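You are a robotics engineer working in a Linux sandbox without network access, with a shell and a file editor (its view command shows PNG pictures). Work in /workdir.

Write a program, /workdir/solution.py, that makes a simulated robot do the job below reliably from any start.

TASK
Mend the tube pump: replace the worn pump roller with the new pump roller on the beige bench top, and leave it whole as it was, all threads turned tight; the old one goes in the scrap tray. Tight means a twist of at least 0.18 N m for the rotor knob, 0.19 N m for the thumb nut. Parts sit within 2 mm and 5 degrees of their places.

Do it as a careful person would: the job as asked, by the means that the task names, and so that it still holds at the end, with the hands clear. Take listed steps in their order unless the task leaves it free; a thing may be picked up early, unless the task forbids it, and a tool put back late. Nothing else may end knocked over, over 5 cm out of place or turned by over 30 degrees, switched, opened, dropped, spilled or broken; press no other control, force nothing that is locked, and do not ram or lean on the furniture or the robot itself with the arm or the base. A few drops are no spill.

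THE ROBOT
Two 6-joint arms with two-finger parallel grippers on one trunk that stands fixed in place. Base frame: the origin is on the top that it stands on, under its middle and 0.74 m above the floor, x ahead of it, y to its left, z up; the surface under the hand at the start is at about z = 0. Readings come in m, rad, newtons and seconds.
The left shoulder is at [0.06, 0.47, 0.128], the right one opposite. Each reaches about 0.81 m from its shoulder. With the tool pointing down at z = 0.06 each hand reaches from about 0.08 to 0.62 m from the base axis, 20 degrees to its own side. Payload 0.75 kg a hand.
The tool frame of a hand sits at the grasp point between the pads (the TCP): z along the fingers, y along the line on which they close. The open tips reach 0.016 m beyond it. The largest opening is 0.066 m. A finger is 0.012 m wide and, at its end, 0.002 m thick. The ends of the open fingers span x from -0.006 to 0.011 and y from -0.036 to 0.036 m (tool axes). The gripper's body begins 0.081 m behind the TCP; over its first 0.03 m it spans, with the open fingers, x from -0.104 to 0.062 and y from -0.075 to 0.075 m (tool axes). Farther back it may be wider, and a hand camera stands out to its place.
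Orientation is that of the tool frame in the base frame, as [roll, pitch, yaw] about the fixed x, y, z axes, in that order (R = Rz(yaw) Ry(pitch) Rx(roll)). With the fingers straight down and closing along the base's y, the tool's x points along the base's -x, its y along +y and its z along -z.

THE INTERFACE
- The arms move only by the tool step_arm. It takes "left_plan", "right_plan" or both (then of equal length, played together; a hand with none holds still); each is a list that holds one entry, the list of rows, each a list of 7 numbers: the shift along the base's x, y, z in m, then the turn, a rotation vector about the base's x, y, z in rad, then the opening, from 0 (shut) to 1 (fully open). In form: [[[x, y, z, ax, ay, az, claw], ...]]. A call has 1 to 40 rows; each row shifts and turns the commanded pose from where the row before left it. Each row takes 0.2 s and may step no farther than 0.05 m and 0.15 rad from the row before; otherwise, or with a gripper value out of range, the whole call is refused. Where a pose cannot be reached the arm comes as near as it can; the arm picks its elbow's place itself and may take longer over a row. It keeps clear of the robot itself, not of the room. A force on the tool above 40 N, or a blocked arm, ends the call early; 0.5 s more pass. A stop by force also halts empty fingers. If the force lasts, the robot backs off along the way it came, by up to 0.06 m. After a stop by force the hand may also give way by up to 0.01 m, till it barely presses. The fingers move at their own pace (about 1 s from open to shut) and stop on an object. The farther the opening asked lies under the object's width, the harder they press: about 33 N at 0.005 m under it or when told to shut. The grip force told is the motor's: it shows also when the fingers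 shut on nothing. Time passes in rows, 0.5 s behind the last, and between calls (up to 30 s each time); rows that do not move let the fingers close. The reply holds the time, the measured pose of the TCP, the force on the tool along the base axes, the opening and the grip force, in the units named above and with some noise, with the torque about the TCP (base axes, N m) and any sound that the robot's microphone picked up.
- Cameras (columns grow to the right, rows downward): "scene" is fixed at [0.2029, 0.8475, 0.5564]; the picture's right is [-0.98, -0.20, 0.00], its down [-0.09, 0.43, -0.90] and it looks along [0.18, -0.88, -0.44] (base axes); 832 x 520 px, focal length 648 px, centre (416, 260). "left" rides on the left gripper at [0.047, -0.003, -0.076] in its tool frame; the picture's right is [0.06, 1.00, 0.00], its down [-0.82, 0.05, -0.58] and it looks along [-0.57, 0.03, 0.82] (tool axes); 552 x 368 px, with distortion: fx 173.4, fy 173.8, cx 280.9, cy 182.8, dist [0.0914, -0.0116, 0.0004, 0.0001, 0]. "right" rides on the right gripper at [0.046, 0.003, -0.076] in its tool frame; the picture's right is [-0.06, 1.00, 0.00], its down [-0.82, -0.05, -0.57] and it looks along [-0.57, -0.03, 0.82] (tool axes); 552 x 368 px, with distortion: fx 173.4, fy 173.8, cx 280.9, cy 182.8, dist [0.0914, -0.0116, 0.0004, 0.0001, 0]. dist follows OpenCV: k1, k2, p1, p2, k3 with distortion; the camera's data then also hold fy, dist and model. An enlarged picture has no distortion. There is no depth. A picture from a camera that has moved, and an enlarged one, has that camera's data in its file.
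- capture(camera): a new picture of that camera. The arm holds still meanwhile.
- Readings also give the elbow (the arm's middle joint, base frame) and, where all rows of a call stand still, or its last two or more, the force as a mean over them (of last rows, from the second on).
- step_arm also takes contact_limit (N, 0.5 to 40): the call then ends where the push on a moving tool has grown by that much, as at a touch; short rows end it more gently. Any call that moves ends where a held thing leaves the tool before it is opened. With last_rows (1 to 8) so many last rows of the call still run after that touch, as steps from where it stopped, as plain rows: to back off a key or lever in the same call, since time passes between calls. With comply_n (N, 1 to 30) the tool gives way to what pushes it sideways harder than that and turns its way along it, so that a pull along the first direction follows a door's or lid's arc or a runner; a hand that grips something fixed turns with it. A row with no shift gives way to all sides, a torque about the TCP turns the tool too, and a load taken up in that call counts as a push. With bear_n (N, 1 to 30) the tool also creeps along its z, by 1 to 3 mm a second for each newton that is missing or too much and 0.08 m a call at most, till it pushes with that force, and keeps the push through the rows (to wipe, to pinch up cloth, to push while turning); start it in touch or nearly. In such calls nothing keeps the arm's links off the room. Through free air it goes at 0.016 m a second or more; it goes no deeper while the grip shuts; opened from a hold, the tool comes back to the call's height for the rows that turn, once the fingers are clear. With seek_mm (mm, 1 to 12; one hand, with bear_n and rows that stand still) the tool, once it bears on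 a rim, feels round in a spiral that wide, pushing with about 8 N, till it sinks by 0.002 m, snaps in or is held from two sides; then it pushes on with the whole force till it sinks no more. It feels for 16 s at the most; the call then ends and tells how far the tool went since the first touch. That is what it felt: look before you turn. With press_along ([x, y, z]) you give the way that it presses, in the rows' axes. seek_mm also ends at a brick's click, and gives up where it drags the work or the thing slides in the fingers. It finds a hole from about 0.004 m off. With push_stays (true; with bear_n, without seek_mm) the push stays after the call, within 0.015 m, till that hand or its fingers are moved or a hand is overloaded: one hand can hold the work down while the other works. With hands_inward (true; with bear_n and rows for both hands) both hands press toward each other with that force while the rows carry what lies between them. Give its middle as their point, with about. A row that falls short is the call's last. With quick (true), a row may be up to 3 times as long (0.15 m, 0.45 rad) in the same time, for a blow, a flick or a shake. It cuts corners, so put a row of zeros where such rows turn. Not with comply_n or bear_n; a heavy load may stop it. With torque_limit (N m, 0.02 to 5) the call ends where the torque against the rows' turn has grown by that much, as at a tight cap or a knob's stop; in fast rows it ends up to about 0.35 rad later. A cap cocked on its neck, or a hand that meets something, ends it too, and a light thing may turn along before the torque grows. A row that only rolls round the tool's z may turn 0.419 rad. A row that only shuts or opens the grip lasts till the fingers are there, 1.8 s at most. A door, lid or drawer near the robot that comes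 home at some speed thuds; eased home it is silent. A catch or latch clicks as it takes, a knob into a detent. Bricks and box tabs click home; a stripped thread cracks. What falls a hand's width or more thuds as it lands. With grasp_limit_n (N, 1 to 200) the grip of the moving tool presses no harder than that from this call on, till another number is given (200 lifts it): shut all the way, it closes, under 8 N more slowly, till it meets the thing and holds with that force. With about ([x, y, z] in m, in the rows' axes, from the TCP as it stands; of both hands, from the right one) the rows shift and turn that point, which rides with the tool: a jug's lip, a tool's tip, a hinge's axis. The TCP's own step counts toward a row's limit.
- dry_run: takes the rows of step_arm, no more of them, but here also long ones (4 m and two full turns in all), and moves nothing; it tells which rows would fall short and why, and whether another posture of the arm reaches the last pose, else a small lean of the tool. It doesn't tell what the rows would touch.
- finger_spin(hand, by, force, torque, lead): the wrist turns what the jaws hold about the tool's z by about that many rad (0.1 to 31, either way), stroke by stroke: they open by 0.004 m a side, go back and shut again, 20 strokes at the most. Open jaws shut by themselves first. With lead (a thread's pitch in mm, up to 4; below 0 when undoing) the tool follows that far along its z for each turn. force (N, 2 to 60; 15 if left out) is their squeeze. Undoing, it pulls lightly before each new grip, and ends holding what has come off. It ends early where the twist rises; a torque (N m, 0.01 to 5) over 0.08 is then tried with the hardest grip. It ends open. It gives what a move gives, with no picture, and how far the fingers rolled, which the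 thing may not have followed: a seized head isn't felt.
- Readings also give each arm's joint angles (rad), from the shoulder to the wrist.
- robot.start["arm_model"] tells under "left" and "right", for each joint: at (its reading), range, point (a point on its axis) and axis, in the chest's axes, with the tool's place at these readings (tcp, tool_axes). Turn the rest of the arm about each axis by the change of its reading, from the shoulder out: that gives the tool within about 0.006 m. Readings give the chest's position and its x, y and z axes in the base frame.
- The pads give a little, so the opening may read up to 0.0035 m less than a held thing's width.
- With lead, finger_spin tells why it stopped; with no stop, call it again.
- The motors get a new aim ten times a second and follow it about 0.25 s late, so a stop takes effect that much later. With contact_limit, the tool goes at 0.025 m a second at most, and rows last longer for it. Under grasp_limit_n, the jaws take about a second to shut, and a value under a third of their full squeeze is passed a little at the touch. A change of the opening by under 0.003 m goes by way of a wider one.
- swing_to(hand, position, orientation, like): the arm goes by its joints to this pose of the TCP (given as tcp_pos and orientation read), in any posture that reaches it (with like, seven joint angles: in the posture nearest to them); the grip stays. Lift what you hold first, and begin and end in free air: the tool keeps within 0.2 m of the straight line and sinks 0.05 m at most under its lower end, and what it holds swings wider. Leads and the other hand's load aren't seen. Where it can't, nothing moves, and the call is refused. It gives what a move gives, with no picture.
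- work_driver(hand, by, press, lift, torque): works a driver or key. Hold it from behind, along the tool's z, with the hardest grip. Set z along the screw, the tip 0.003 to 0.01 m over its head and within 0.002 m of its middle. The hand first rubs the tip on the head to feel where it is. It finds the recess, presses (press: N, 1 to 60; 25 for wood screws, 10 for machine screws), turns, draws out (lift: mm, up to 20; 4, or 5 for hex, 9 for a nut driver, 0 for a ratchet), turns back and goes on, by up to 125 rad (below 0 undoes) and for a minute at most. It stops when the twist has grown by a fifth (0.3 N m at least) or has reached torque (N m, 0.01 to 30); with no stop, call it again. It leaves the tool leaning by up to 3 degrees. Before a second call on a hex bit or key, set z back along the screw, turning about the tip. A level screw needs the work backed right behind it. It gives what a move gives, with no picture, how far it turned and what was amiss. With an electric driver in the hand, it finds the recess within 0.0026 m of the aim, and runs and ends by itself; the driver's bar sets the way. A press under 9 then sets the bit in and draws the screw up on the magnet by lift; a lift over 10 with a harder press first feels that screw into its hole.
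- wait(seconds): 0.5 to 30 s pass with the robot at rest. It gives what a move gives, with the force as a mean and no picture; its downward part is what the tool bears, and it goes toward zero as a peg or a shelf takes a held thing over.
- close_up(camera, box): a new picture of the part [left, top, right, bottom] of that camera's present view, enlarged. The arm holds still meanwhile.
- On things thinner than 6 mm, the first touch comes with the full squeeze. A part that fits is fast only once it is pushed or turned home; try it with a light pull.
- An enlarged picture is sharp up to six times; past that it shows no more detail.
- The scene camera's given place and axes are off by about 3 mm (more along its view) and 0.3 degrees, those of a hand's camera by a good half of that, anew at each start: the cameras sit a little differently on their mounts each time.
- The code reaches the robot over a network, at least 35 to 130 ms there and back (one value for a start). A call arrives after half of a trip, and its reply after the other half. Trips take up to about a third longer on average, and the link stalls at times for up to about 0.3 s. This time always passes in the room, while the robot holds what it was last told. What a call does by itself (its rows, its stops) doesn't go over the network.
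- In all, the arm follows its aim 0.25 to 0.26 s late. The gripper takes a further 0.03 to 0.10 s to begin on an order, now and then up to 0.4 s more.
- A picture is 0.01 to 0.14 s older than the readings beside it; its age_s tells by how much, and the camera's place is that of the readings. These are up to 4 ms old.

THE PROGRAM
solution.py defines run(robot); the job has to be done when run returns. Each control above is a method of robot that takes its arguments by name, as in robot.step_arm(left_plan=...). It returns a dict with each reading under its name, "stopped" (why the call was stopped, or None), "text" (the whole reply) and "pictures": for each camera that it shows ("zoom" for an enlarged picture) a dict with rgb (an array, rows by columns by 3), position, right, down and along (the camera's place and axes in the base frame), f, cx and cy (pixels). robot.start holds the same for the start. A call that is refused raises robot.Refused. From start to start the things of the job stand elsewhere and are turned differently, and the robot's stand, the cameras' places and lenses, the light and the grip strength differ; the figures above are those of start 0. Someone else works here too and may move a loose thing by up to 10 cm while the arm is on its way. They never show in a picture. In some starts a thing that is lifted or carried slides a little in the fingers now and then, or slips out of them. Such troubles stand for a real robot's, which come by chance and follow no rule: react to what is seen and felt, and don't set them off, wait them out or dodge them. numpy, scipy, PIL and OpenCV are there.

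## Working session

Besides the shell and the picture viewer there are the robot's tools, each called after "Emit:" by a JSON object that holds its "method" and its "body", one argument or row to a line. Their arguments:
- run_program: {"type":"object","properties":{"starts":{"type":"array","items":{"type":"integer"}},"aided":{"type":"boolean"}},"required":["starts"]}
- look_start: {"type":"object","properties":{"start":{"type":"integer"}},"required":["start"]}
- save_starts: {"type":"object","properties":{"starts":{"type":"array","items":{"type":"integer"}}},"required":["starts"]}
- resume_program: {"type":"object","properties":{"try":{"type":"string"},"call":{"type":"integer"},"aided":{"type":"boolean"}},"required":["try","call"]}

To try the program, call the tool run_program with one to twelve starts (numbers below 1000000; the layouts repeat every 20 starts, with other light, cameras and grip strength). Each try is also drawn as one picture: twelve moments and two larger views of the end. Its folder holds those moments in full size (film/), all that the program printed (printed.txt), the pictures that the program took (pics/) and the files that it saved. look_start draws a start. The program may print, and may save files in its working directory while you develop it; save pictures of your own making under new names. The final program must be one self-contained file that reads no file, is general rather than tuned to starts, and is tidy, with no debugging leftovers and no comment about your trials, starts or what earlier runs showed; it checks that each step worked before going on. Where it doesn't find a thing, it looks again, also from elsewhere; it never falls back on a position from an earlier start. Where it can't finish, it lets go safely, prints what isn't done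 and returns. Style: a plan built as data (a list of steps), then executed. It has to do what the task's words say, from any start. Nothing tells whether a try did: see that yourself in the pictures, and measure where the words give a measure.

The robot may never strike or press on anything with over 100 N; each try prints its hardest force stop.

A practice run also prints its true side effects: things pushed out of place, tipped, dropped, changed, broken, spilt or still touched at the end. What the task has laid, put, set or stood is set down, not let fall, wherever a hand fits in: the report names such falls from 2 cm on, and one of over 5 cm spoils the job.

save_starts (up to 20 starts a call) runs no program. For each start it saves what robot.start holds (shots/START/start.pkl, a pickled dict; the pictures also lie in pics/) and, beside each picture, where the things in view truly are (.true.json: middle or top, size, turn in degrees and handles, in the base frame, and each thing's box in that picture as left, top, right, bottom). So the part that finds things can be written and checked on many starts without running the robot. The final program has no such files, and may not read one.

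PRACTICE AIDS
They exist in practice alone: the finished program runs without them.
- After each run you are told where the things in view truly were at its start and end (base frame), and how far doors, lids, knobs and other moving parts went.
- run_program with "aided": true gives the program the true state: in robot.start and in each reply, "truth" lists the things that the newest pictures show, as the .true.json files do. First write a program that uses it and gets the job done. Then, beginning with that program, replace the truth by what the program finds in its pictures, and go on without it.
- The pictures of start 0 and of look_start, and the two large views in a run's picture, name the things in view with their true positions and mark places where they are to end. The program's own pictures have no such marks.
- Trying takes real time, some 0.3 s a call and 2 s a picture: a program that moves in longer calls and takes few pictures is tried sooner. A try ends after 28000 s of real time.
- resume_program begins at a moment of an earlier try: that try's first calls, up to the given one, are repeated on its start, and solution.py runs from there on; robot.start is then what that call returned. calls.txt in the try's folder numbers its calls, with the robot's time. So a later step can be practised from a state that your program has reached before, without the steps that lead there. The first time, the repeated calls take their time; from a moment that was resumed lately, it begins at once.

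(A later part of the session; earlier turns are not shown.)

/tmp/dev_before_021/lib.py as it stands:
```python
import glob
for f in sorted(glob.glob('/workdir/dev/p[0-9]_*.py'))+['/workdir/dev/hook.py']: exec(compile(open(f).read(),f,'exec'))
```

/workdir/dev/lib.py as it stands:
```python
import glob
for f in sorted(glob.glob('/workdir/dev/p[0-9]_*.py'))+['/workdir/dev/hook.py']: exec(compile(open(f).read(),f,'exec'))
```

```bash
cd /workdir; sed -n 1,400p dev/p6_job.py
```

```text
# ---------------------------------------------------------------- the job

LOOKOUT = 0.32        # a height above all that stands on the bench
HOME = 0.0028         # a part that rests lower than this above its seat is taken to be on it
TIGHT = 0.33          # the twist to be read, of which the joint's friction takes up to 0.1 N m
AIMS = [(0, 0), (0, 0), (0.001, 0), (-0.001, 0), (0, 0.001), (0, -0.001)]


class Job:
    """What is known of the bench and the parts, and the steps that change it."""

    def __init__(self, robot):
        readings = dict(robot.start)
        self.arms = [Arm(robot, readings, side) for side in ("right", "left")]
        self.pump = self.tray = self.room = self.holder = None
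        self.rounds, self.rng = 0, np.random.default_rng(0)
        front, left, right = (upright(x, y, 0.076) for x, y in PINS)
        self.parts = {part.name: part for part in (
            Part("left nut", NUT, upright(-0.05, 0, 0.112)), Part("right nut", NUT, upright(0.05, 0, 0.112)),
            Part("guard", GUARD, upright(0, 0, 0.107)), Part("knob", KNOB, upright(0, 0, 0.112)),
            Part("disc", DISC, upright(0, 0, 0.099)), Part("worn roller", WORN_ROLLER, front),
            Part("left roller", ROLLER, left), Part("right roller", ROLLER, right),
            Part("new roller", ROLLER, front, "lost", np.eye(4)))}

    # -- looking round

    def look_round(self):
        """Calibrate both arms, find the pump, the tray and the loose parts, and map the bench."""
        self.rounds += 1
        shots = [(arm, shot) for arm in self.arms for shot in self.survey(arm)]
        found = [(match, fit) for match, fits in (find_pump(arm.develop(shot)) for arm, shot in shots) for fit in fits]
        self.calibrate_at(max(found, key=lambda option: option[0] * option[1].count)[1].pose)
        views = [arm.develop(shot) for arm, shot in shots]
        match, self.tray = max(map(find_tray, views), key=lambda option: option[0])
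        if match < 0.5:
            raise Trouble("the scrap tray was not found")
        bare = np.any([bare_bench(view) for view in views], axis=0)
        for part in self.parts.values():
            if part.place not in ("seat", "tray"):
                self.find(part, views)
        self.map_bench(bare)

    def survey(self, arm):
        """Shots of the bench from above; each round takes them from other places."""
        self.make_way_for(arm)
        arm.claw = 1.0
        arm.travel(at_height(arm.pose, LOOKOUT), arm.home)
        if not arm.trued:
            arm.calibrate_mount()
        shots, side = [], (0.24, 0.18, 0.13)[self.rounds % 3]
        for x in (0.38, 0.28, 0.18, 0.08):
            arm.travel(pointing_down((x, arm.sign * side, LOOKOUT)))
            shots.append(arm.shoot())
        arm.calibrate_colours(shots)
        return shots

    def calibrate_at(self, pump):
        """Look at the pump from close by with both arms, for its place and their joint offsets."""
        looks, pump = [], upright(*pump[:2, 3], 0, heading(pump))
        for arm in self.arms[::-1]:
            self.make_way_for(arm)
            for x, y, z, yaw in ((0.07, -0.04, 0.22, 0), (0.06, -0.03, 0.2, 0.4)):
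                tool = pointing_down(apply(pump, (-arm.sign * x, y, z)), heading(pump) + np.pi / 2 + arm.sign * yaw)
                arm.travel(at_height(tool, arm.pose[2, 3]), tool)
                view = arm.look(apply(pump, PLATE), 35)
                looks.append((arm, view, sorted(find_pump(view)[1], key=lambda fit: -fit.pose[:, 0] @ pump[:, 0])))
        way_round = np.argmax(np.sum([[fit.count for fit in fits] for *_, fits in looks], axis=0))
        looks = [(arm, view, fits[way_round]) for arm, view, fits in looks]
        if min(fit.count for *_, fit in looks) < 100:
            raise Trouble("the pump was not found")
        self.pump = calibrate_joints(looks)

    def candidates(self, part, views):
        """Points at which the views show something like the part, those with most sightings first."""
        places = []
        for view in views:
            view.hide(apply(self.pump, PUMP_HULL), 3)
            places += blobs(view, part.kind)
        taken = [(np.zeros(3), 0.07)] + [(arm.shoulder, 0.12) for arm in self.arms]
        taken += [(other.kind.middle(other.pose), 0.02) for other in self.parts.values()
                  if other.place in ("bench", "tray") and other is not part]
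        places = np.reshape([place for place in places if abs(place[1]) < 0.56
                             and all(norm((place - middle)[:2]) > radius for middle, radius in taken)], (-1, 3))
        found = []
        while len(places):
            near = norm(places[:, None] - places, axis=-1) < 0.025
            group = near[np.argmax(near.sum(1) - 10 * norm(places[:, :2] - part.pose[:2, 3], axis=1))]
            found.append(np.median(places[group], axis=0))
            places = places[~group]
        return found

    def find(self, part, views):
        """Look from above at each place where the part may be, then search round them, and last of all try its seat."""
        last, places = part.pose, self.candidates(part, views)[:3]
        known = [last[:3, 3], self.pump[:3, 3]] * bool(last[:2, 3].any())
        for place in places + known[:1]:
            arm = self.nearest_arm(place)
            way = (place - arm.shoulder)[:2]
            arm.travel(at_height(arm.pose, LOOKOUT), pointing_down((*place[:2] - way / 4, LOOKOUT), bearing(way)))
            guess = upright(*place[:2], self.ground(place), heading(last))
            if self.sight(arm, part, guess, 0.03, 0.7):
                return
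        part.place, searched = "lost", []
        for place in known + places[:2]:
            if all(norm((place - other)[:2]) > 0.06 for other in searched):
                searched.append(place)
                if self.search(part, place):
                    return
        if norm(between(last, self.pump @ part.seat)[0][:2]) < 0.06:
            part.place, part.proud = "seat", part.kind.stroke * part.kind.threaded
            _, arm, grip = self.best_grip(part)
            self.hover(arm, self.pose_of(part) @ grip)
            self.is_home(arm, part)

    def nearest_arm(self, place):
        """The arm nearest to a place, with the other out of its way."""
        arm = min(self.arms, key=lambda arm: norm((place - arm.shoulder)[:2]))
        self.make_way_for(arm)
        return arm

    def views_of(self, place):
        """Views of a place from four sides, their cameras set right by the pump where it shows."""
        views = []
        for yaw in (1.3, 0.45, -0.45, -1.3):
            tool = upright(*place[:2], 0, yaw) @ pointing_down((-0.07, 0, LOOKOUT))
            arm = self.nearest_arm(tool[:3, 3])
            arm.travel(at_height(arm.pose, LOOKOUT), tool)
            view = arm.look(apply(upright(*place[:2]), drum(0.115, 0.02, 0.13)), 0)
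            fit = fit_pump(view, self.pump)
            if fit.count > 60:
                view.camera = self.pump @ inv(fit.pose) @ view.camera
            views.append(view)
        return views

    def search(self, part, place):
        """Whether the part is found near a place, lying anyhow and on anything; if so, its pose is noted."""
        kind, steps, heights = part.kind, np.arange(-0.12, 0.12, CELL), np.arange(CELL, 0.19, CELL)
        points = np.stack(np.meshgrid(place[0] + steps, place[1] + steps, heights), -1).reshape(-1, 3)
        rivals = [other.kind.middle(self.pose_of(other)) for other in self.parts.values()
                  if other is not part and other.place != "lost" and other.kind.colour is kind.colour]
        pose = kind.search(self.views_of(place), points, self.obstacles(part), np.reshape(rivals, (-1, 3)), self.rng)
        if pose is not None:
            part.place, part.pose = "astray", pose
            shift = between(self.pump @ part.seat, pose)[0]
            if kind.threaded and norm(shift[:2]) < 0.004 and shift[2] < kind.stroke + 0.004 and tilt(pose) < 0.2:
                part.place, part.proud = "seat", shift[2]
        return pose is not None

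    def sight(self, arm, part, guess, margin, enough=0.55):
        """Whether enough of the part's outline is seen on the bench near a guess; if so, its pose is noted."""
        kind, view = part.kind, arm.look(part.kind.bounds(guess, margin))
        fits = [kind.fit_resting(view, guess)]
        if fits[0].share < 0.85:
            fits += [kind.fit_resting(view, pose) for place in self.candidates(part, [copy.deepcopy(view)])[:2]
                     for pose in kind.guesses(view, place, self.ground(place), heading(guess))]
        fit = max(fits, key=lambda fit: fit.share + 0.05 * (fit is fits[0]) + 0.05 * (tilt(fit.pose) < FALLEN))
        if fit.share > enough:
            part.place, part.pose = "bench", fit.pose
            if kind.holes:
                part.kind = DISC_BY_RIM if part.fallen else DISC
        return fit.share > enough

    def in_tray(self, point):
        return outside(point, self.tray, TRAY_HALF) < 0

    def ground(self, point):
        return TRAY_FLOOR * self.in_tray(point)

    def map_bench(self, bare):
        """For each cell of the bench, the distance to the nearest thing that is not part of the job."""
        free = cv2.morphologyEx(bare.astype(np.uint8), cv2.MORPH_OPEN, np.ones((3, 3)))
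        for pose, half, radius, _ in self.obstacles():
            free |= outside(CELLS, pose, half) < radius + 0.016
        free |= self.in_tray(CELLS)
        clear, covered = (cv2.distanceTransform(mask, cv2.DIST_L2, 5) for mask in (free, 1 - free))
        self.room = CELL * (clear - covered)

    def room_at(self, points):
        return sample(self.room, (points[:, 1::-1] - CELLS[0, 0, ::-1]) / CELL)

    def pose_of(self, part):
        if part.place == "seat":
            return shifted(self.pump @ part.seat, UP * np.clip(part.proud, 0, part.kind.stroke))
        return part.pose

    def obstacles(self, ignore=None):
        """The things of the job as upright prisms: pose, half sides, radius of the corners, top."""
        prisms = [(self.pump @ frame((x, y, 0)), half, radius, top) for x, y, half, radius, top in PUMP_PRISMS]
        for axis, side in ((0, -1), (0, 1), (1, -1), (1, 1)):
            wall = np.eye(2)[axis] * TRAY_HALF
            prisms.append((self.tray @ upright(*side * wall), TRAY_HALF - wall, 0.002, TRAY_RIM))
        for part in self.parts.values():
            if part is not ignore and part.untidy:
                middle, points = part.kind.middle(part.pose), part.kind.bounds(part.pose)
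                prisms.append((frame(middle), (0, 0), norm((points - middle)[:, :2], axis=1).max(), points[:, 2].max()))
            elif part is not ignore and part.place in ("seat", "bench"):
                pose = self.pose_of(part)
                prisms += [(pose, (x, y), radius, pose[2, 3] + top) for x, y, radius, top in part.kind.prisms]
        return prisms

    def refit_pump(self, arm):
        """See where the pump stands, as this arm reckons from its present posture. Returns the view."""
        view = arm.look(apply(self.pump, PLATE))
        if self.holder and self.holder[1].kind is not GUARD:
            view.hide(self.holder[1].kind.bounds(view.tool @ self.holder[1].pose))
        fit = fit_pump(view, self.pump)
        if fit.count < 70:
            raise Trouble("the pump is not where it was")
        self.pump = fit.pose
        return view

    def refit_held(self, arm, part):
        """See whether the part has moved in the fingers."""
        self.check_grip(arm, part)
        view = arm.look(part.kind.bounds(arm.pose @ part.pose, 0.006))
        fit = part.kind.fit_held(view, view.tool @ part.pose)
        if fit.share > 0.35:
            part.pose = inv(view.tool) @ fit.pose

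    def check_grip(self, arm, part):
        if not -0.006 < arm.gap - part.kind.width < 0.002:
            if part.untidy:
                arm.dead_ends.append(arm.pose)
            raise Trouble(f"the {part.name} is not between the fingers")

    def clutter_at(self, arm, part, spot, is_ground):
        """The cells round a spot that don't look like its ground, as seen past the held part."""
        view = arm.look(part.kind.bounds(spot, 0.03))
        view.hide(part.kind.bounds(view.tool @ part.pose, 0.003))
        colours, seen = from_above(view, self.ground(spot[:2, 3]))
        return CELLS[seen & ~is_ground(colours) & (norm(CELLS - spot[:2, 3], axis=-1) < part.kind.radius + 0.016)]

    def is_home(self, arm, part):
        """Whether the part is seen where it should be on the pump; if it is not seen at all, it counts as lost."""
        view, kind = self.refit_pump(arm), part.kind
        fit = Fit([view], kind.edges, self.pose_of(part), [0.002, 0.002, 0.004, 0.01, 0.01, 0], (8, 5, 3, 2))
        shift = between(self.pose_of(part), fit.pose)[0]
        if fit.share < 0.25:
            part.place, part.pose = "lost", self.pump @ part.seat
        elif norm(shift) > 0.004:
            part.proud += shift[2]
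        return fit.share >= 0.25 and norm(shift) <= 0.004

    # -- choosing and going

    def strain(self, arm, tool, part, lift, margin):
        """How awkward a pose of the hand is: near things, leant, or at the end of the arm's reach."""
        stretch = arm.stretch(shifted(tool, UP * lift))
        if stretch > REACH + (0.02 if part.kind.threaded and tool[2, 3] > 0.1 else 0.002) or tool[2, 2] > -0.5:
            return np.inf
        joints = arm.solve(arm.within_reach(tool) if stretch > REACH else tool)
        if joints is None or joints[2] > 2.47 or joints[4] < 0.5 or abs(joints[5]) > FULL_STROKE:
            return np.inf
        hand = hand_points(part.kind.width + part.kind.play)
        points, forearm = apply(tool, hand), np.linspace(arm.shoulder, apply(tool, (0, 0, -WRIST)), 30)
        gaps = list(clearances(points, self.obstacles(part)).min(1))
        gaps.append(np.min(np.where(hand[:, 2] > -0.03, 0.01 + 5 * points[:, 2], 2 * points[:, 2] - 0.015)))
        gaps.append(min(norm(points[:, :2], axis=1).min() - 0.05, norm(forearm[:, :2], axis=1).min() - 0.09))
        clash = (min(*gaps, 0) / 0.003) ** 2
        gaps.append(np.min(self.room_at(points) + np.maximum(points[:, 2] - 0.03, 0) / 3))
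        crowding = np.sum(np.maximum(1 - np.array(gaps) / margin, 0) ** 2)
        ways = [between(tool, end) for end in arm.dead_ends]
        tried = 2 * sum(norm(shift[:2]) < 0.04 and norm(turn) < 0.5 for shift, turn in ways)
        lean = 6 * min(1 + tool[2, 2], 0.1) + 8 * tool[2, 1] ** 2
        wrist = 3 * max(0.9 - joints[4], 0) ** 2 + 0.01 * joints[5] ** 2
        reach = 0.2 * stretch + 0.6 * (max(stretch - 0.55, 0) / 0.05) ** 2
        return clash + crowding + tried + lean + wrist + reach

    def strains(self, arm, part, pose, grips):
        """The strain of each grip on the part at this pose. On the pump, the camera is best at the front."""
        tools = [pose @ grip for grip in grips]
        if pose[2, 3] < 0.05:
            return np.array([self.strain(arm, tool, part, 0.01, 0.02) for tool in tools])
        lift = max(part.kind.stroke + 0.005 - (pose[2, 3] - part.seat[2, 3]), 0.005)
        return np.array([self.strain(arm, tool, part, lift, 0.005)
                         + 0.15 * (1 - np.sin(facing(tool) - heading(self.pump))) for tool in tools])

    def best_grip(self, part, goal=None):
        """The strain, the arm and the grip that suit the part where it is and where it is to go."""
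        leans = (0,) if part.kind.threaded and not part.untidy else (0, 0.25, -0.25)
        if part.fallen:
            leans = np.outer((1, -1), tilt(part.pose) - np.array([0, 0.3, 0.45, 0.65, 0.71, 0.77, 0.84])).ravel()
        options = []
        for arm in self.arms:
            for lean in leans:
                grips = [part.kind.grip(yaw, lean) for yaw in YAWS]
                strains = self.strains(arm, part, self.pose_of(part), grips)
                if part.fallen:
                    rest = next(self.free_places(arm, part)) @ part.kind.rest(inv(grips[0]))
                    strains += self.turned_strains(arm, part, rest, grips[0]).min() + 2.5 * tilt(rest)
                elif goal is not None:
                    there = self.strains(arm, part, goal, grips)
                    strains += there if part.kind.period else there.min()
                options.append((strains.min(), arm, grips[strains.argmin()]))
        return min(options, key=lambda option: option[0])

    def turned_strains(self, arm, part, pose, grip):
        """The strain of a grip on the part at this pose, for each of its turns about the vertical."""
        return self.strains(arm, part, pose, [inv(pose) @ swivelled(pose, yaw) @ grip for yaw in YAWS])

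    def easiest_turn(self, arm, part, goal):
        """The goal of a held part, turned as suits the hand best, and the strain of that.

        Where it is to lie, there must also be room for the leaning hand that then stands it up.
        """
        strains = self.turned_strains(arm, part, goal, inv(part.pose))
        if tilt(goal) > FALLEN:
            tool = pointing_down(apply(goal, UP * part.kind.hold) + UP * 0.015, bearing(goal[:, 2]), -0.7)
            strains += np.min([self.turned_strains(one, part, goal, inv(goal) @ tool) for one in self.arms], axis=0)
        return swivelled(goal, YAWS[strains.argmin()]), strains.min()

    def free_places(self, arm, part, shared=False):
        """The best places on free bench near the pump for this arm or, if shared, for both.

        The way from the part's seat had better not lead over other things.
        """
        cells = CELLS[::2, ::2].reshape(-1, 2)
        things = [outside(cells, pose, half) - radius for pose, half, radius, _ in self.obstacles(part)]
        bounds = [outside(cells, self.tray, TRAY_HALF), norm(cells, axis=1) - 0.1, 0.48 - abs(cells[:, 1])]
        room = np.min([self.room_at(cells), *things, *bounds], axis=0)
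        out = np.max([norm(cells - one.shoulder[:2], axis=1) for one in (self.arms if shared else [arm])], axis=0)
        way = np.linspace((self.pump @ part.seat)[:2, 3], cells, 12)
        beside = [outside(way, self.tray, TRAY_HALF)]
        beside += [norm(way - other.pose[:2, 3], axis=-1) - other.kind.radius
                   for other in self.parts.values() if other.place == "bench" and other is not part]
        merit = np.minimum(room - part.kind.radius, 0.06) - 0.15 * norm(cells - self.pump[:2, 3], axis=1)
        merit -= 0.6 * np.clip(part.kind.radius + 0.01 - np.min(beside, axis=(0, 1)), 0, 0.04)
        merit -= np.maximum(out - 0.53, 0) * 5 if shared else 0.3 * np.maximum(abs(out - 0.34) - 0.08, 0)
        for _ in range(8):
            cell = cells[merit.argmax()]
            yield upright(*cell)
            merit[norm(cells - cell, axis=1) < 0.04] = -1

    def parking_spot(self, arm, part, shared):
        """A pose on free bench that the arm can bring the held part to."""
        options = []
        for place in self.free_places(arm, part, shared):
            options.append(self.easiest_turn(arm, part, place @ part.kind.rest(part.pose)))
            if options[-1][1] < 1.5:
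                break
        spot, strain = min(options, key=lambda option: option[1])
        if strain > 8:
            raise Trouble(f"there is no room for the {part.name}")
        return spot

    def make_way_for(self, arm):
        for other in self.arms:
            if other is not arm and norm(between(other.pose, other.home)[0]) > 0.04:
                other.travel(at_height(other.pose, LOOKOUT), other.home)

    def hover(self, arm, tool):
        """Go up, across and to rest above a pose, with the fingers and their load clear of the pump."""
        self.make_way_for(arm)
        here, hang = arm.pose, 0.016
        if self.holder:
            load = self.holder[1].kind.bounds(self.holder[1].pose)
            hang = max(hang, *(-np.min(load @ pose[2, :3]) for pose in (here, tool)))
        level = max(top for *_, top in self.obstacles()) + hang + 0.02
        leaning = max(here[2, 2], tool[2, 2]) > -0.9
        room = self.room_at(np.linspace(here[:3, 3], tool[:3, 3], 20)).min() - 0.12 * leaning
        crossing = np.clip(0.28 - 3 * room, level, LOOKOUT)
        arm.travel(at_height(here, max(crossing, here[2, 3])), at_height(tool, crossing), at_height(tool, level))
        arm.anchor()

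    # -- handling

    def descend(self, arm, part, tool, height, pace=0.03):
        """Go to this height above a grip; where the part is not in its usual place, ready to stop at a touch."""
        arm.travel(shifted(tool, UP * height), pace=pace, **({"contact_limit": 18} if part.untidy else {}))

    def close_in(self, arm, part, grip):
        """Go to just above a stray part, and correct its pose by what is seen of it from there."""
        self.descend(arm, part, part.pose @ grip, part.kind.height - part.kind.hold + 0.03)
        fit = part.kind.fit_resting(arm.look(part.kind.bounds(part.pose, 0.012)), part.pose)
        if fit.share > 0.4 and norm(between(part.pose, fit.pose)[0]) < 0.008:
            part.pose = fit.pose

    def home_in(self, arm, part, grip):
        """Sight a loose part, then again from just above it, until it is seen to stay where it is.

        The leaning hand that comes for a fallen part sees it only from close by.
        """
        for attempt in range(int(part.fallen), 5):
            before = part.pose
            if attempt:
                self.descend(arm, part, before @ grip, part.kind.height - part.kind.hold + 0.03)
            if not self.sight(arm, part, before, 0.012):
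                break
            shift, turn = between(before, part.pose)
            if norm(shift) > 0.02 or norm(turn) > FALLEN:
                raise Moved()
            if attempt and norm(shift) < 0.003:
                return
        arm.dead_ends.append(part.pose @ grip)
        raise Trouble(f"the {part.name} is not where it was")

    def true_up(self, arm, part):
        """Correct the camera's place on the hand, so that a seated part is seen to stand still as the wrist rolls."""
        turns, places = [], []
```

```bash
cd /workdir; sed -n 400,800p dev/p6_job.py
```

```text
        turns, places = [], []
        for wound in (-2.1, 0, 2.1):
            arm.roll_to(wound)
            turns.append(self.refit_pump(arm).tool[:2, :2])
            places.append(apply(self.pose_of(part), UP * part.kind.hold)[:2])
        turns, places = np.vstack(turns - np.mean(turns, 0)), np.ravel(places - np.mean(places, 0))
        error = np.linalg.lstsq(turns, places, rcond=None)[0]
        if norm(error) < 0.004:
            arm.mount, arm.trued = shifted(arm.mount, (*-error, 0)), True

    def approach(self, part, goal=None):
        """Bring the open fingers round the part. Returns the arm and the pose at which it grips."""
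        kind, on_pump = part.kind, part.place == "seat"
        strain, arm, grip = self.best_grip(part, goal) if part.place != "lost" else (np.inf, None, None)
        if strain > 20:
            raise Trouble(f"the {part.name} was not found within reach")
        self.make_way_for(arm)
        arm.claw = min(1.0, (kind.width + (0.02 if part.place == "bench" else kind.play)) / WIDEST)
        self.hover(arm, self.pose_of(part) @ grip)
        if on_pump and kind.threaded and not arm.trued:
            self.true_up(arm, part)
            arm.travel(at_height(self.pose_of(part) @ grip, arm.pose[2, 3]))
        if on_pump:
            self.refit_pump(arm)
        elif part.place == "astray":
            self.close_in(arm, part, grip)
        else:
            self.home_in(arm, part, grip)
        tool, above = self.pose_of(part) @ grip, kind.height - kind.hold + 0.02 - kind.pad[2]
        self.descend(arm, part, tool, above)
        arm.settle(shifted(tool, UP * above), kind.pad, 0.002, 0.005)
        self.descend(arm, part, tool, 0.003, pace=0.01)
        return arm, tool

    def close_on(self, arm, part, force):
        arm.set_gap(0, grasp_limit_n=force)
        self.check_grip(arm, part)

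    def centre(self, arm, part, slack, slack_z):
        """Bring the open fingers back to the middle of a threaded part."""
        pose = self.pose_of(part)
        tool = pose @ part.kind.grip(facing(inv(pose) @ arm.pose))
        miss = between(arm.pose, tool)[0]
        if norm(miss[:2]) < 0.012:
            miss = arm.settle(tool, part.kind.pad, slack, slack_z, tries=9)
        if norm(miss[:2]) > slack + 0.002 or abs(miss[2]) > 2 * slack_z:
            raise Trouble(f"the hand has strayed from the {part.name}")

    def regrip(self, arm, part, wound, force):
        """Let go of a threaded part, see whether the pump has moved, wind the wrist and take hold again."""
        if arm.gap < part.kind.width + part.kind.play / 2:
            arm.set_gap(part.kind.width + part.kind.play)
            self.refit_pump(arm)
        self.centre(arm, part, 0.002, 0.006)
        arm.roll_to(wound)
        self.centre(arm, part, 0.0009, 0.004)
        self.close_on(arm, part, force)

    def turn(self, arm, part, angle, **options):
        """Turn the gripped part on its thread. False if that was cut short."""
        start = arm.wound
        through = arm.roll(angle, rise=-angle * PITCH / (2 * np.pi), **options)
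        part.proud -= (arm.wound - start) * PITCH / (2 * np.pi)
        return through

    def comes_up(self, arm):
        """Whether a light pull lifts what the hand holds; if not, the pull is taken back."""
        start, pulled = arm.pose[2, 3], 0.0
        while pulled < 0.024 and arm.force[2] > -6:
            arm.nudge(UP * 0.002)
            pulled += 0.002
            if arm.pose[2, 3] > start + 0.003:
                return True
        arm.nudge(-UP * min(pulled, 0.006))
        return False

    def unscrew(self, arm, part):
        """Turn the part off its thread stroke by stroke; a light pull tells when it is free."""
        for _ in range(12):
            self.regrip(arm, part, FULL_STROKE, 11 if part.proud > PITCH / 2 else 25)
            self.turn(arm, part, -FULL_STROKE - arm.wound)
            held = inv(arm.pose) @ self.pose_of(part)
            if part.proud > part.kind.stroke - 2 * PITCH and self.comes_up(arm):
                return held
        raise Trouble(f"the {part.name} does not come off")

    def pick(self, part, goal=None):
        """Take the part from its seat or from the bench. Returns the arm that holds it."""
        arm, tool = self.approach(part, goal)
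        if part.place == "seat" and part.kind.threaded:
            held = self.unscrew(arm, part)
            self.close_on(arm, part, 25)
        else:
            arm.settle(tool, part.kind.pad, slack_z=0.0022, slack_yaw=0.02)
            self.close_on(arm, part, 25)
            held = inv(arm.pose) @ self.pose_of(part)
            if part.place == "astray" and not self.comes_up(arm):
                raise Trouble(f"the {part.name} is caught")
        part.place, part.pose = "hand", shifted(held, (0, -apply(held, (0, 0, part.kind.hold))[1], 0))
        self.holder = (arm, part)
        arm.travel(shifted(arm.pose, UP * (part.kind.stroke + 0.014)), pace=0.006)
        self.refit_held(arm, part)
        return arm

    def stand_up(self, part):
        """Take a fallen or stray part, and set it down on the bench on its foot, or at least nearer to upright."""
        if part.kind.two_ended:
            lying, strain = part.pose, self.best_grip(part)[0]
            part.pose = lying @ frame(UP * part.kind.height, (0, np.pi, 0))
            if self.best_grip(part)[0] > strain:
                part.pose = lying
        self.park(self.pick(part), part)

    def fetch(self, part, goal):
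        """Pick the part, upright, for a goal; where one arm can't do both, by way of a spot that both arms reach."""
        for _ in range(9):
            with contextlib.suppress(Moved):
                if part.untidy:
                    self.stand_up(part)
                elif part.place != "lost" and self.best_grip(part, goal)[0] > 12:
                    self.park(self.pick(part), part, shared=True)
                else:
                    return self.pick(part, goal)
        raise Trouble(f"the {part.name} does not stay on its foot")

    def lower(self, arm, part, goal, entry=np.inf):
        """Step down until the held part rests, steering it while above `entry`. Returns its height above the goal."""
        foot, owed, free = part.pose[:3, 3], 0.0, 1.0
        for _ in range(40):
            self.check_grip(arm, part)
            now = arm.pose @ part.pose
            height = now[2, 3] - goal[2, 3]
            if arm.force[2] > free + 4.5 and owed > 0.001 or owed > 0.018 or height < -0.008:
                break
            if owed < 0.001:
                free = np.clip(arm.force[2], 1.0, free + 1)
            step = 0.004 if 0.008 < height < entry - 0.003 else 0.002
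            if height < entry:
                arm.nudge(-UP * step)
            else:
                arm.nudge(*arm.correction_step(shifted(goal, UP * (height - step)) @ inv(part.pose), foot))
            owed = max(0.0, owed + step + (arm.pose @ part.pose)[2, 3] - now[2, 3])
        return height

    def let_go(self, arm, part, place):
        self.holder = None
        part.place, part.pose = place, arm.pose @ part.pose
        part.proud *= part.kind.threaded
        if arm.force[2] > 4:
            arm.nudge(UP * 0.004)
        arm.set_gap(part.kind.width + (part.kind.play if place == "seat" else 0.02))
        self.withdraw(arm, part)

    def withdraw(self, arm, part):
        arm.travel(shifted(arm.pose, UP * (part.kind.height - part.kind.hold + 0.04)), pace=0.01)

    def tip_over(self, arm, part):
        """Lead a part that stands on its rim over toward its foot, as it swivels between the pads."""
        hinge = np.cross((arm.pose @ part.pose)[:3, 2], UP)
        hinge /= norm(hinge)
        middle = part.kind.middle(arm.pose @ part.pose)
        rim = frame(middle - UP * part.kind.radius)
        arc = [apply(rim @ frame(turn=hinge * angle), UP * part.kind.radius) for angle in np.linspace(0, 1.1, 12)]
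        arm.set_gap(0, grasp_limit_n=8)
        arm.play([row for step in np.diff(arc, axis=0) for row in arm.rows(step, -0.025 * hinge)])
        return upright(*(middle + np.cross(hinge, UP) * part.kind.radius)[:2])

    def set_down(self, arm, part, spot):
        """Lower the held part until it rests at a spot, let go, and see that it stands there."""
        arm.travel(shifted(spot, UP * 0.04) @ inv(part.pose))
        self.refit_held(arm, part)
        above = shifted(spot, UP * 0.01) @ inv(part.pose)
        arm.travel(above, pace=0.012)
        arm.settle(above, part.pose[:3, 3], 0.002, 0.005)
        self.lower(arm, part, spot)
        shift, turn = between(spot, arm.pose @ part.pose)
        rest = shifted(swivelled(spot, turn[2]), shift * (1, 1, 0))
        if part.kind is DISC_BY_RIM and abs(spot[2, 2]) < 0.5:
            rest = self.tip_over(arm, part)
        self.let_go(arm, part, "bench")
        if not self.sight(arm, part, rest, 0.012):
            part.place = "lost"
            raise Trouble(f"the {part.name} does not stand where it was set down")

    def park(self, arm, part, shared=False):
        """Set the held part down on the bench, at a spot that is seen to be free."""
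        for _ in range(4):
            spot = self.parking_spot(arm, part, shared)
            self.hover(arm, spot @ inv(part.pose))
            clutter = self.clutter_at(arm, part, spot, is_beige)
            if len(clutter) < 8:
                return self.set_down(arm, part, spot)
            self.room = np.minimum(self.room, norm(CELLS - clutter.mean(0), axis=-1) - 0.02).astype(np.float32)
        raise Trouble(f"there is no free spot for the {part.name}")

    def touch_down(self, arm, part, goal):
        """Lower the held part on to its pins, anew if it lands off its mark. Returns its height above the goal."""
        stroke = part.kind.stroke
        for attempt in range(3):
            arm.settle(shifted(goal, UP * (stroke + 0.005)) @ inv(part.pose), part.pose[:3, 3], 0.0004, 0.003, 0.015)
            height = self.lower(arm, part, goal, stroke)
            if attempt == 2 or height < stroke - 0.003 or norm(between(arm.pose @ part.pose, goal)[0][:2]) < 0.0013:
                break
            arm.rise(0.007)
        if not part.kind.threaded and HOME < height < stroke - 0.003:
            arm.rock()
            height = self.lower(arm, part, goal)
        return height

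    def insert(self, arm, part):
        """Put the held part on its pins, or turn it on to its thread; after a miss, aim a little aside."""
        kind = part.kind
        seat = part.seat if kind.period else inv(self.pump) @ self.easiest_turn(arm, part, self.pump @ part.seat)[0]
        self.hover(arm, self.pump @ seat @ inv(part.pose))
        for aim in AIMS:
            if kind.threaded:
                arm.roll_to(-FULL_STROKE)
                seat = part.seat @ upright(0, 0, 0, heading(inv(self.pump) @ arm.pose @ part.pose))
            self.refit_pump(arm)
            self.refit_held(arm, part)
            above = shifted(self.pump @ seat, UP * (kind.stroke + 0.012))
            arm.settle(above @ inv(part.pose), part.pose[:3, 3], 0.002, 0.005)
            self.refit_pump(arm)
            self.refit_held(arm, part)
            if kind.threaded and np.pi - tilt(part.pose) > 0.12:
                raise Trouble(f"the {part.name} sits askew in the fingers")
            height = self.touch_down(arm, part, self.pump @ upright(*aim) @ seat)
            if kind.threaded:
                part.proud = kind.stroke
                self.close_on(arm, part, 11)
                self.turn(arm, part, FULL_STROKE - arm.wound)
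                if not self.comes_up(arm):
                    return
            elif height < HOME:
                return
            arm.rise(kind.stroke + 0.018 - height)
        raise Trouble(f"the {part.name} does not go on")

    def nip_up(self, arm, part):
        """Turn a part that has met its seat on in small steps. False if the twist does not come."""
        self.regrip(arm, part, 0.0, 33)
        twists = [0.0, 0.0]
        for _ in range(24):
            self.turn(arm, part, 0.05)
            twists.append(arm.twist)
            if np.mean(twists[-3:]) > TIGHT:
                return True
        return False

    def free_hands(self):
        """After a trouble: let go of what is fast, and set down what is still held."""
        if self.holder:
            arm, part = self.holder
            if arm.gap < part.kind.width - 0.006:
                self.holder, part.place, part.dropped = None, "lost", True
                part.pose = upright(*arm.pose[:2, 3], 0, heading(arm.pose @ part.pose))
            elif self.comes_up(arm):
                self.park(arm, part)
            else:
                self.let_go(arm, part, "seat")
        for arm in self.arms:
            if arm.claw == 0:
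                arm.set_gap(max(arm.gap + 0.013, 0.029))
            arm.travel(at_height(arm.pose, LOOKOUT), pace=0.015)

    # -- the steps of the plan

    def take_off(self, name):
        """Take a part off the pump and set it down on the bench."""
        part = self.parts[name]
        if part.place != "bench":
            self.park(self.pick(part), part)

    def scrap(self, name):
        """Set a part down in the scrap tray."""
        part, floor = self.parts[name], shifted(self.tray, UP * TRAY_FLOOR)
        if part.dropped or part.place != "bench" or not self.in_tray(part.pose[:2, 3]):
            part.dropped = False
            arm = self.fetch(part, floor)
            spot = self.easiest_turn(arm, part, floor)[0]
            self.hover(arm, spot @ inv(part.pose))
            if len(self.clutter_at(arm, part, spot, is_red)) > 12:
                raise Trouble("the scrap tray is not where it was")
            self.set_down(arm, part, spot)
        part.place = "tray"

    def put_on(self, name):
        """Put a part on its seat; a threaded one only so far that its thread holds."""
        part = self.parts[name]
        arm = self.fetch(part, self.pump @ part.seat)
        self.insert(arm, part)
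        self.let_go(arm, part, "seat")
        if not self.is_home(arm, part):
            raise Trouble(f"the {part.name} is not in its place")

    def tighten(self, name):
        """Turn a part down its thread until it is tight, and see that it sits on its seat."""
        part = self.parts[name]
        if part.place != "seat":
            self.put_on(name)
        arm, _ = self.approach(part)
        for _ in range(12):
            self.regrip(arm, part, -FULL_STROKE, 11)
            pace = 0.41 if part.proud > 2.2 * PITCH else 0.2
            seated = not self.turn(arm, part, FULL_STROKE - arm.wound, pace=pace, torque_limit=0.09)
            if seated and self.nip_up(arm, part):
                arm.set_gap(part.kind.width + part.kind.play)
                self.withdraw(arm, part)
                part.proud = 0.0
                if self.is_home(arm, part):
                    return
                break
        raise Trouble(f"the {part.name} does not get tight on its seat")

    def stand_clear(self):
        """Take both hands up and away from the work."""
        for arm in self.arms:
            arm.travel(at_height(arm.pose, LOOKOUT), arm.home)


# ---------------------------------------------------------------- the plan

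PLAN = [
    ("look_round",),
    ("take_off", "left nut"),
    ("take_off", "right nut"),
    ("take_off", "guard"),
    ("take_off", "knob"),
    ("take_off", "disc"),
    ("scrap", "worn roller"),
    ("put_on", "new roller"),
    ("put_on", "disc"),
    ("put_on", "knob"),
    ("tighten", "knob"),
    ("put_on", "guard"),
    ("put_on", "left nut"),
    ("tighten", "left nut"),
    ("put_on", "right nut"),
    ("tighten", "right nut"),
    ("stand_clear",),
]
TRIES = 6


def succeeds(robot, *actions):
    """Carry out these actions; False, with a word on why, at the first that does not work."""
    try:
        for action, *arguments in actions:
            action(*arguments)
    except (Trouble, robot.Refused, ValueError, cv2.error) as trouble:
        print(f"Trouble: {trouble}")
        return False
    return True


def execute(robot, job, plan):
    """Carry out each step; after a trouble, free the hands, look round anew and try the step again."""
    for index, (verb, *names) in enumerate(plan):
        step = (getattr(job, verb), *names)
        again = [(job.free_hands,), step] if verb == "look_round" else [(job.free_hands,), (job.look_round,), step]
        if not (succeeds(robot, step) or any(succeeds(robot, *again) for _ in range(TRIES - 1))):
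            succeeds(robot, (job.free_hands,), (job.stand_clear,))
            print("Not done:", "; ".join(" ".join(left).replace("_", " ") for left in plan[index:]))
            return
    print("The pump is mended.")


def run(robot):
    execute(robot, Job(robot), PLAN)
```

```bash
cd /workdir; cat tmp/y7.py; cat tmp/ed.py; cat tmp/w4.py; cat tmp/w1.py; ls runs | tail -30; ls shots | wc -l; ls shots/409 shots/409/pics; cp -r dev /tmp/dev_034b
```

```text
exec(open('/workdir/dev/lib.py').read())
import glob
R=[]
for d in sorted(glob.glob('shots/[45]??')):
    s=pickle.load(open(d+'/start.pkl','rb'))
    for side in ('right','left'):
        im=s['pictures'][side]['rgb'].astype(np.float32)
        top=im[:110].reshape(-1,3); top=top[top.sum(1)>.6*np.percentile(top.sum(1),70)]
        g=BENCH_COLOUR/np.median(top,axis=0)
        for w in (.03,.02): g=BENCH_COLOUR/np.median(top[off_beige(top*g)<w],axis=0)
        c=im*g; y=c.mean(-1).astype(np.float32); b=is_beige(c); b=cv2.erode(np.uint8(b),np.ones((7,7)))>0
        noise=np.std((c-cv2.GaussianBlur(c.astype(np.float32),(0,0),1.5))[b])
        gr=np.hypot(cv2.Sobel(y,-1,1,0),cv2.Sobel(y,-1,0,1))/8
        fing=np.median(y[290:340,20:80]); sharp=np.percentile(gr,99.7)
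        R.append((int(d[-3:]),side,g.mean(),off_beige(BENCH_COLOUR/g),noise,sharp,fing,(im.max(-1)>=254).mean(),np.std(y[b])))
pickle.dump(R,open('tmp/cams.pkl','wb'))
for k,n in enumerate(['gain','cast','noise','sharp','finger','clipped','shading'],2):
    o=sorted(R,key=lambda r:r[k]); f=lambda r:f'{r[0]}{r[1][0]}:{r[k]:.3g}'
    print(n,'low',*map(f,o[:4]),'| med %.3g |'%o[len(o)//2][k],'high',*map(f,o[-6:]))
import re
def sub(path,old,new,n=1):
    s=open(path).read(); assert s.count(old)==n,(path,old,s.count(old)); open(path,'w').write(s.replace(old,new))
def put(path,name,new):
    """replace a function/method by name"""
    s=open(path).read(); m=re.search(r'^( *)def '+name+r'\(',s,re.M); assert m,name
    ind=m.group(1); rest=s[m.end():]
    e=re.search(r'\n\n+(?='+(ind+r'\S|' if ind else '')+r'\S)',rest); end=m.end()+(e.start() if e else len(rest.rstrip('\n')))
    open(path,'w').write(s[:m.start()]+new.strip('\n')+s[end:])
G,V,A,B,P,J=['/workdir/dev/'+n+'.py' for n in('p1_geom','p2_vision','p3_arm','p4_bench','p5_parts','p6_job')]
exec(open('/workdir/dev/lib.py').read())
import sys
log=pickle.load(open(sys.argv[1]+'/log.pkl','rb')); a,b=int(sys.argv[2]),int(sys.argv[3]); s=sys.argv[4]
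for n,name,k,r in log:
    if a<=n<=b and s+'_tcp_pos' in r:
        rows=np.array(k.get(s+'_plan',[[[0]*7]])[0]); tot=rows.sum(0)
        print(n,name,len(rows),mm(tot[:3]),dg(tot[3:6]),'claw',round(rows[-1,6],2),'->',mm(r[s+'_tcp_pos']),'F',np.round(r[s+'_ft_force']).tolist(),'T',r[s+'_torque'],'gap',mm(r[s+'_finger_gap']),extra(r)[:80])
exec(open('/workdir/dev/lib.py').read())
import sys
KINDS=dict(nut=NUT,disc=DISC,roller=ROLLER,worn=WORN_ROLLER,knob=KNOB,guard=GUARD)
ims=[]; cache={}
for a in sys.argv[1:]:
    run,i,k=a.split(':'); run='runs/'+run.replace('_','_start')
    vs=cache.setdefault(run,None) or load_views(run); cache[run]=vs
    v=vs[int(i)]; im=cv2.resize(np.clip(v.rgb,0,255).astype(np.uint8),None,fx=2,fy=2,interpolation=cv2.INTER_CUBIC)
    cv2.putText(im,a,(10,40),0,1.3,(255,255,0),3)
    print(a,'cam',mm(v.camera[:3,3]),[(t['name'],mm(t['centre']),t['tilt']) for t in v.truth or [] if k[:3] in t['name']])
    ims.append(im)
montage(ims,'tmp/a.png',3,.5)
032_start267
032_start268
032_start269
032_start272
032_start274
032_start277
033_start312
033_start313
033_start314
033_start315
033_start316
033_start317
033_start318
033_start319
033_start321
033_start325
033_start326
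033_start330
034_start340
034_start341
034_start342
034_start343
034_start344
034_start345
034_start346
034_start347
034_start348
034_start349
034_start350
034_start358
140
shots/409:
pics
start.pkl

shots/409/pics:
000_left.json
000_left.png
000_left.true.json
000_right.json
000_right.png
000_right.true.json
000_scene.json
000_scene.png
000_scene.true.json
```

```bash
cd /workdir; grep -n "Trouble\|strayed\|RAISED" runs/034_start3*/trace.txt | cut -c1-220
```

```text
runs/034_start341/trace.txt:325:[474-475 t621] insert(right disc) RAISED Trouble stopped in row 10 (right hand): the held thing left the tool; the commanded pose is now the measured one F[-0.0, 1.0, -0.0] gap 0.1
runs/034_start341/trace.txt:326:Trouble: stopped in row 10 (right hand): the held thing left the tool; the commanded pose is now the measured one
runs/034_start341/trace.txt:432:[576-577 t762] insert(right knob) RAISED Trouble stopped in row 10 (right hand): the held thing left the tool; the commanded pose is now the measured one F[1.0, 4.0, 0.0] gap 0.0
runs/034_start341/trace.txt:433:Trouble: stopped in row 10 (right hand): the held thing left the tool; the commanded pose is now the measured one
runs/034_start342/trace.txt:4:[0-31 t44] look_round() RAISED Trouble the pump was not found
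runs/034_start342/trace.txt:5:Trouble: the pump was not found
runs/034_start342/trace.txt:10:[33-63 t89] look_round() RAISED Trouble the pump was not found
runs/034_start342/trace.txt:11:Trouble: the pump was not found
runs/034_start342/trace.txt:16:[65-95 t132] look_round() RAISED Trouble the pump was not found
runs/034_start342/trace.txt:17:Trouble: the pump was not found
runs/034_start342/trace.txt:22:[97-127 t176] look_round() RAISED Trouble the pump was not found
runs/034_start342/trace.txt:23:Trouble: the pump was not found
runs/034_start342/trace.txt:28:[129-159 t220] look_round() RAISED Trouble the pump was not found
runs/034_start342/trace.txt:29:Trouble: the pump was not found
runs/034_start342/trace.txt:34:[161-191 t264] look_round() RAISED Trouble the pump was not found
runs/034_start342/trace.txt:35:Trouble: the pump was not found
runs/034_start343/trace.txt:283:[433-434 t598] insert(left new roller) RAISED Trouble stopped in row 12 (left hand): the held thing left the tool; the commanded pose is now the measured one F[1.0, -4.0, -0.0] gap 0.1
runs/034_start343/trace.txt:284:Trouble: stopped in row 12 (left hand): the held thing left the tool; the commanded pose is now the measured one
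runs/034_start343/trace.txt:353:[524-525 t795] insert(left new roller) RAISED Trouble stopped in row 8 (left hand): the held thing left the tool; the commanded pose is now the measured one F[-1.0, 5.0, -1.0] gap 0.3
runs/034_start343/trace.txt:354:Trouble: stopped in row 8 (left hand): the held thing left the tool; the commanded pose is now the measured one
runs/034_start344/trace.txt:498:[688-695 t874] pick(guard) RAISED Trouble the guard is not where it was
runs/034_start344/trace.txt:499:Trouble: the guard is not where it was
runs/034_start346/trace.txt:212:Trouble: stopped in row 24 (left hand): the held thing left the tool; the commanded pose is now the measured one
runs/034_start346/trace.txt:755:[811-813 t1095] pick(left nut) RAISED Trouble the left nut is not where it was
runs/034_start346/trace.txt:756:Trouble: the left nut is not where it was
runs/034_start347/trace.txt:700:[1013-1014 t1232] is_home(right right nut) RAISED Trouble the pump is not where it was F[-2.0, -5.0, -2.0] gap 36.4
runs/034_start347/trace.txt:701:Trouble: the pump is not where it was
runs/034_start349/trace.txt:126:[175-199 t261] unscrew(right right nut) RAISED Trouble the hand has strayed from the right nut F[0.0, 2.0, -2.0] gap 36.3
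runs/034_start349/trace.txt:127:[136-199 t261] pick(right nut) RAISED Trouble the hand has strayed from the right nut
runs/034_start349/trace.txt:128:Trouble: the hand has strayed from the right nut
runs/034_start358/trace.txt:106:[182-224 t297] unscrew(left right nut) RAISED Trouble the hand has strayed from the right nut F[0.0, -3.0, -6.0] gap 37.1
runs/034_start358/trace.txt:107:[143-224 t297] pick(right nut) RAISED Trouble the hand has strayed from the right nut
runs/034_start358/trace.txt:108:Trouble: the hand has strayed from the right nut
runs/034_start358/trace.txt:110:[224-226 t300] free_hands() RAISED Trouble stopped in row 7 (left hand): the arm was blocked (hand on something outside); the commanded pose is now the measured one
runs/034_start358/trace.txt:111:Trouble: stopped in row 7 (left hand): the arm was blocked (hand on something outside); the commanded pose is now the measured one
```

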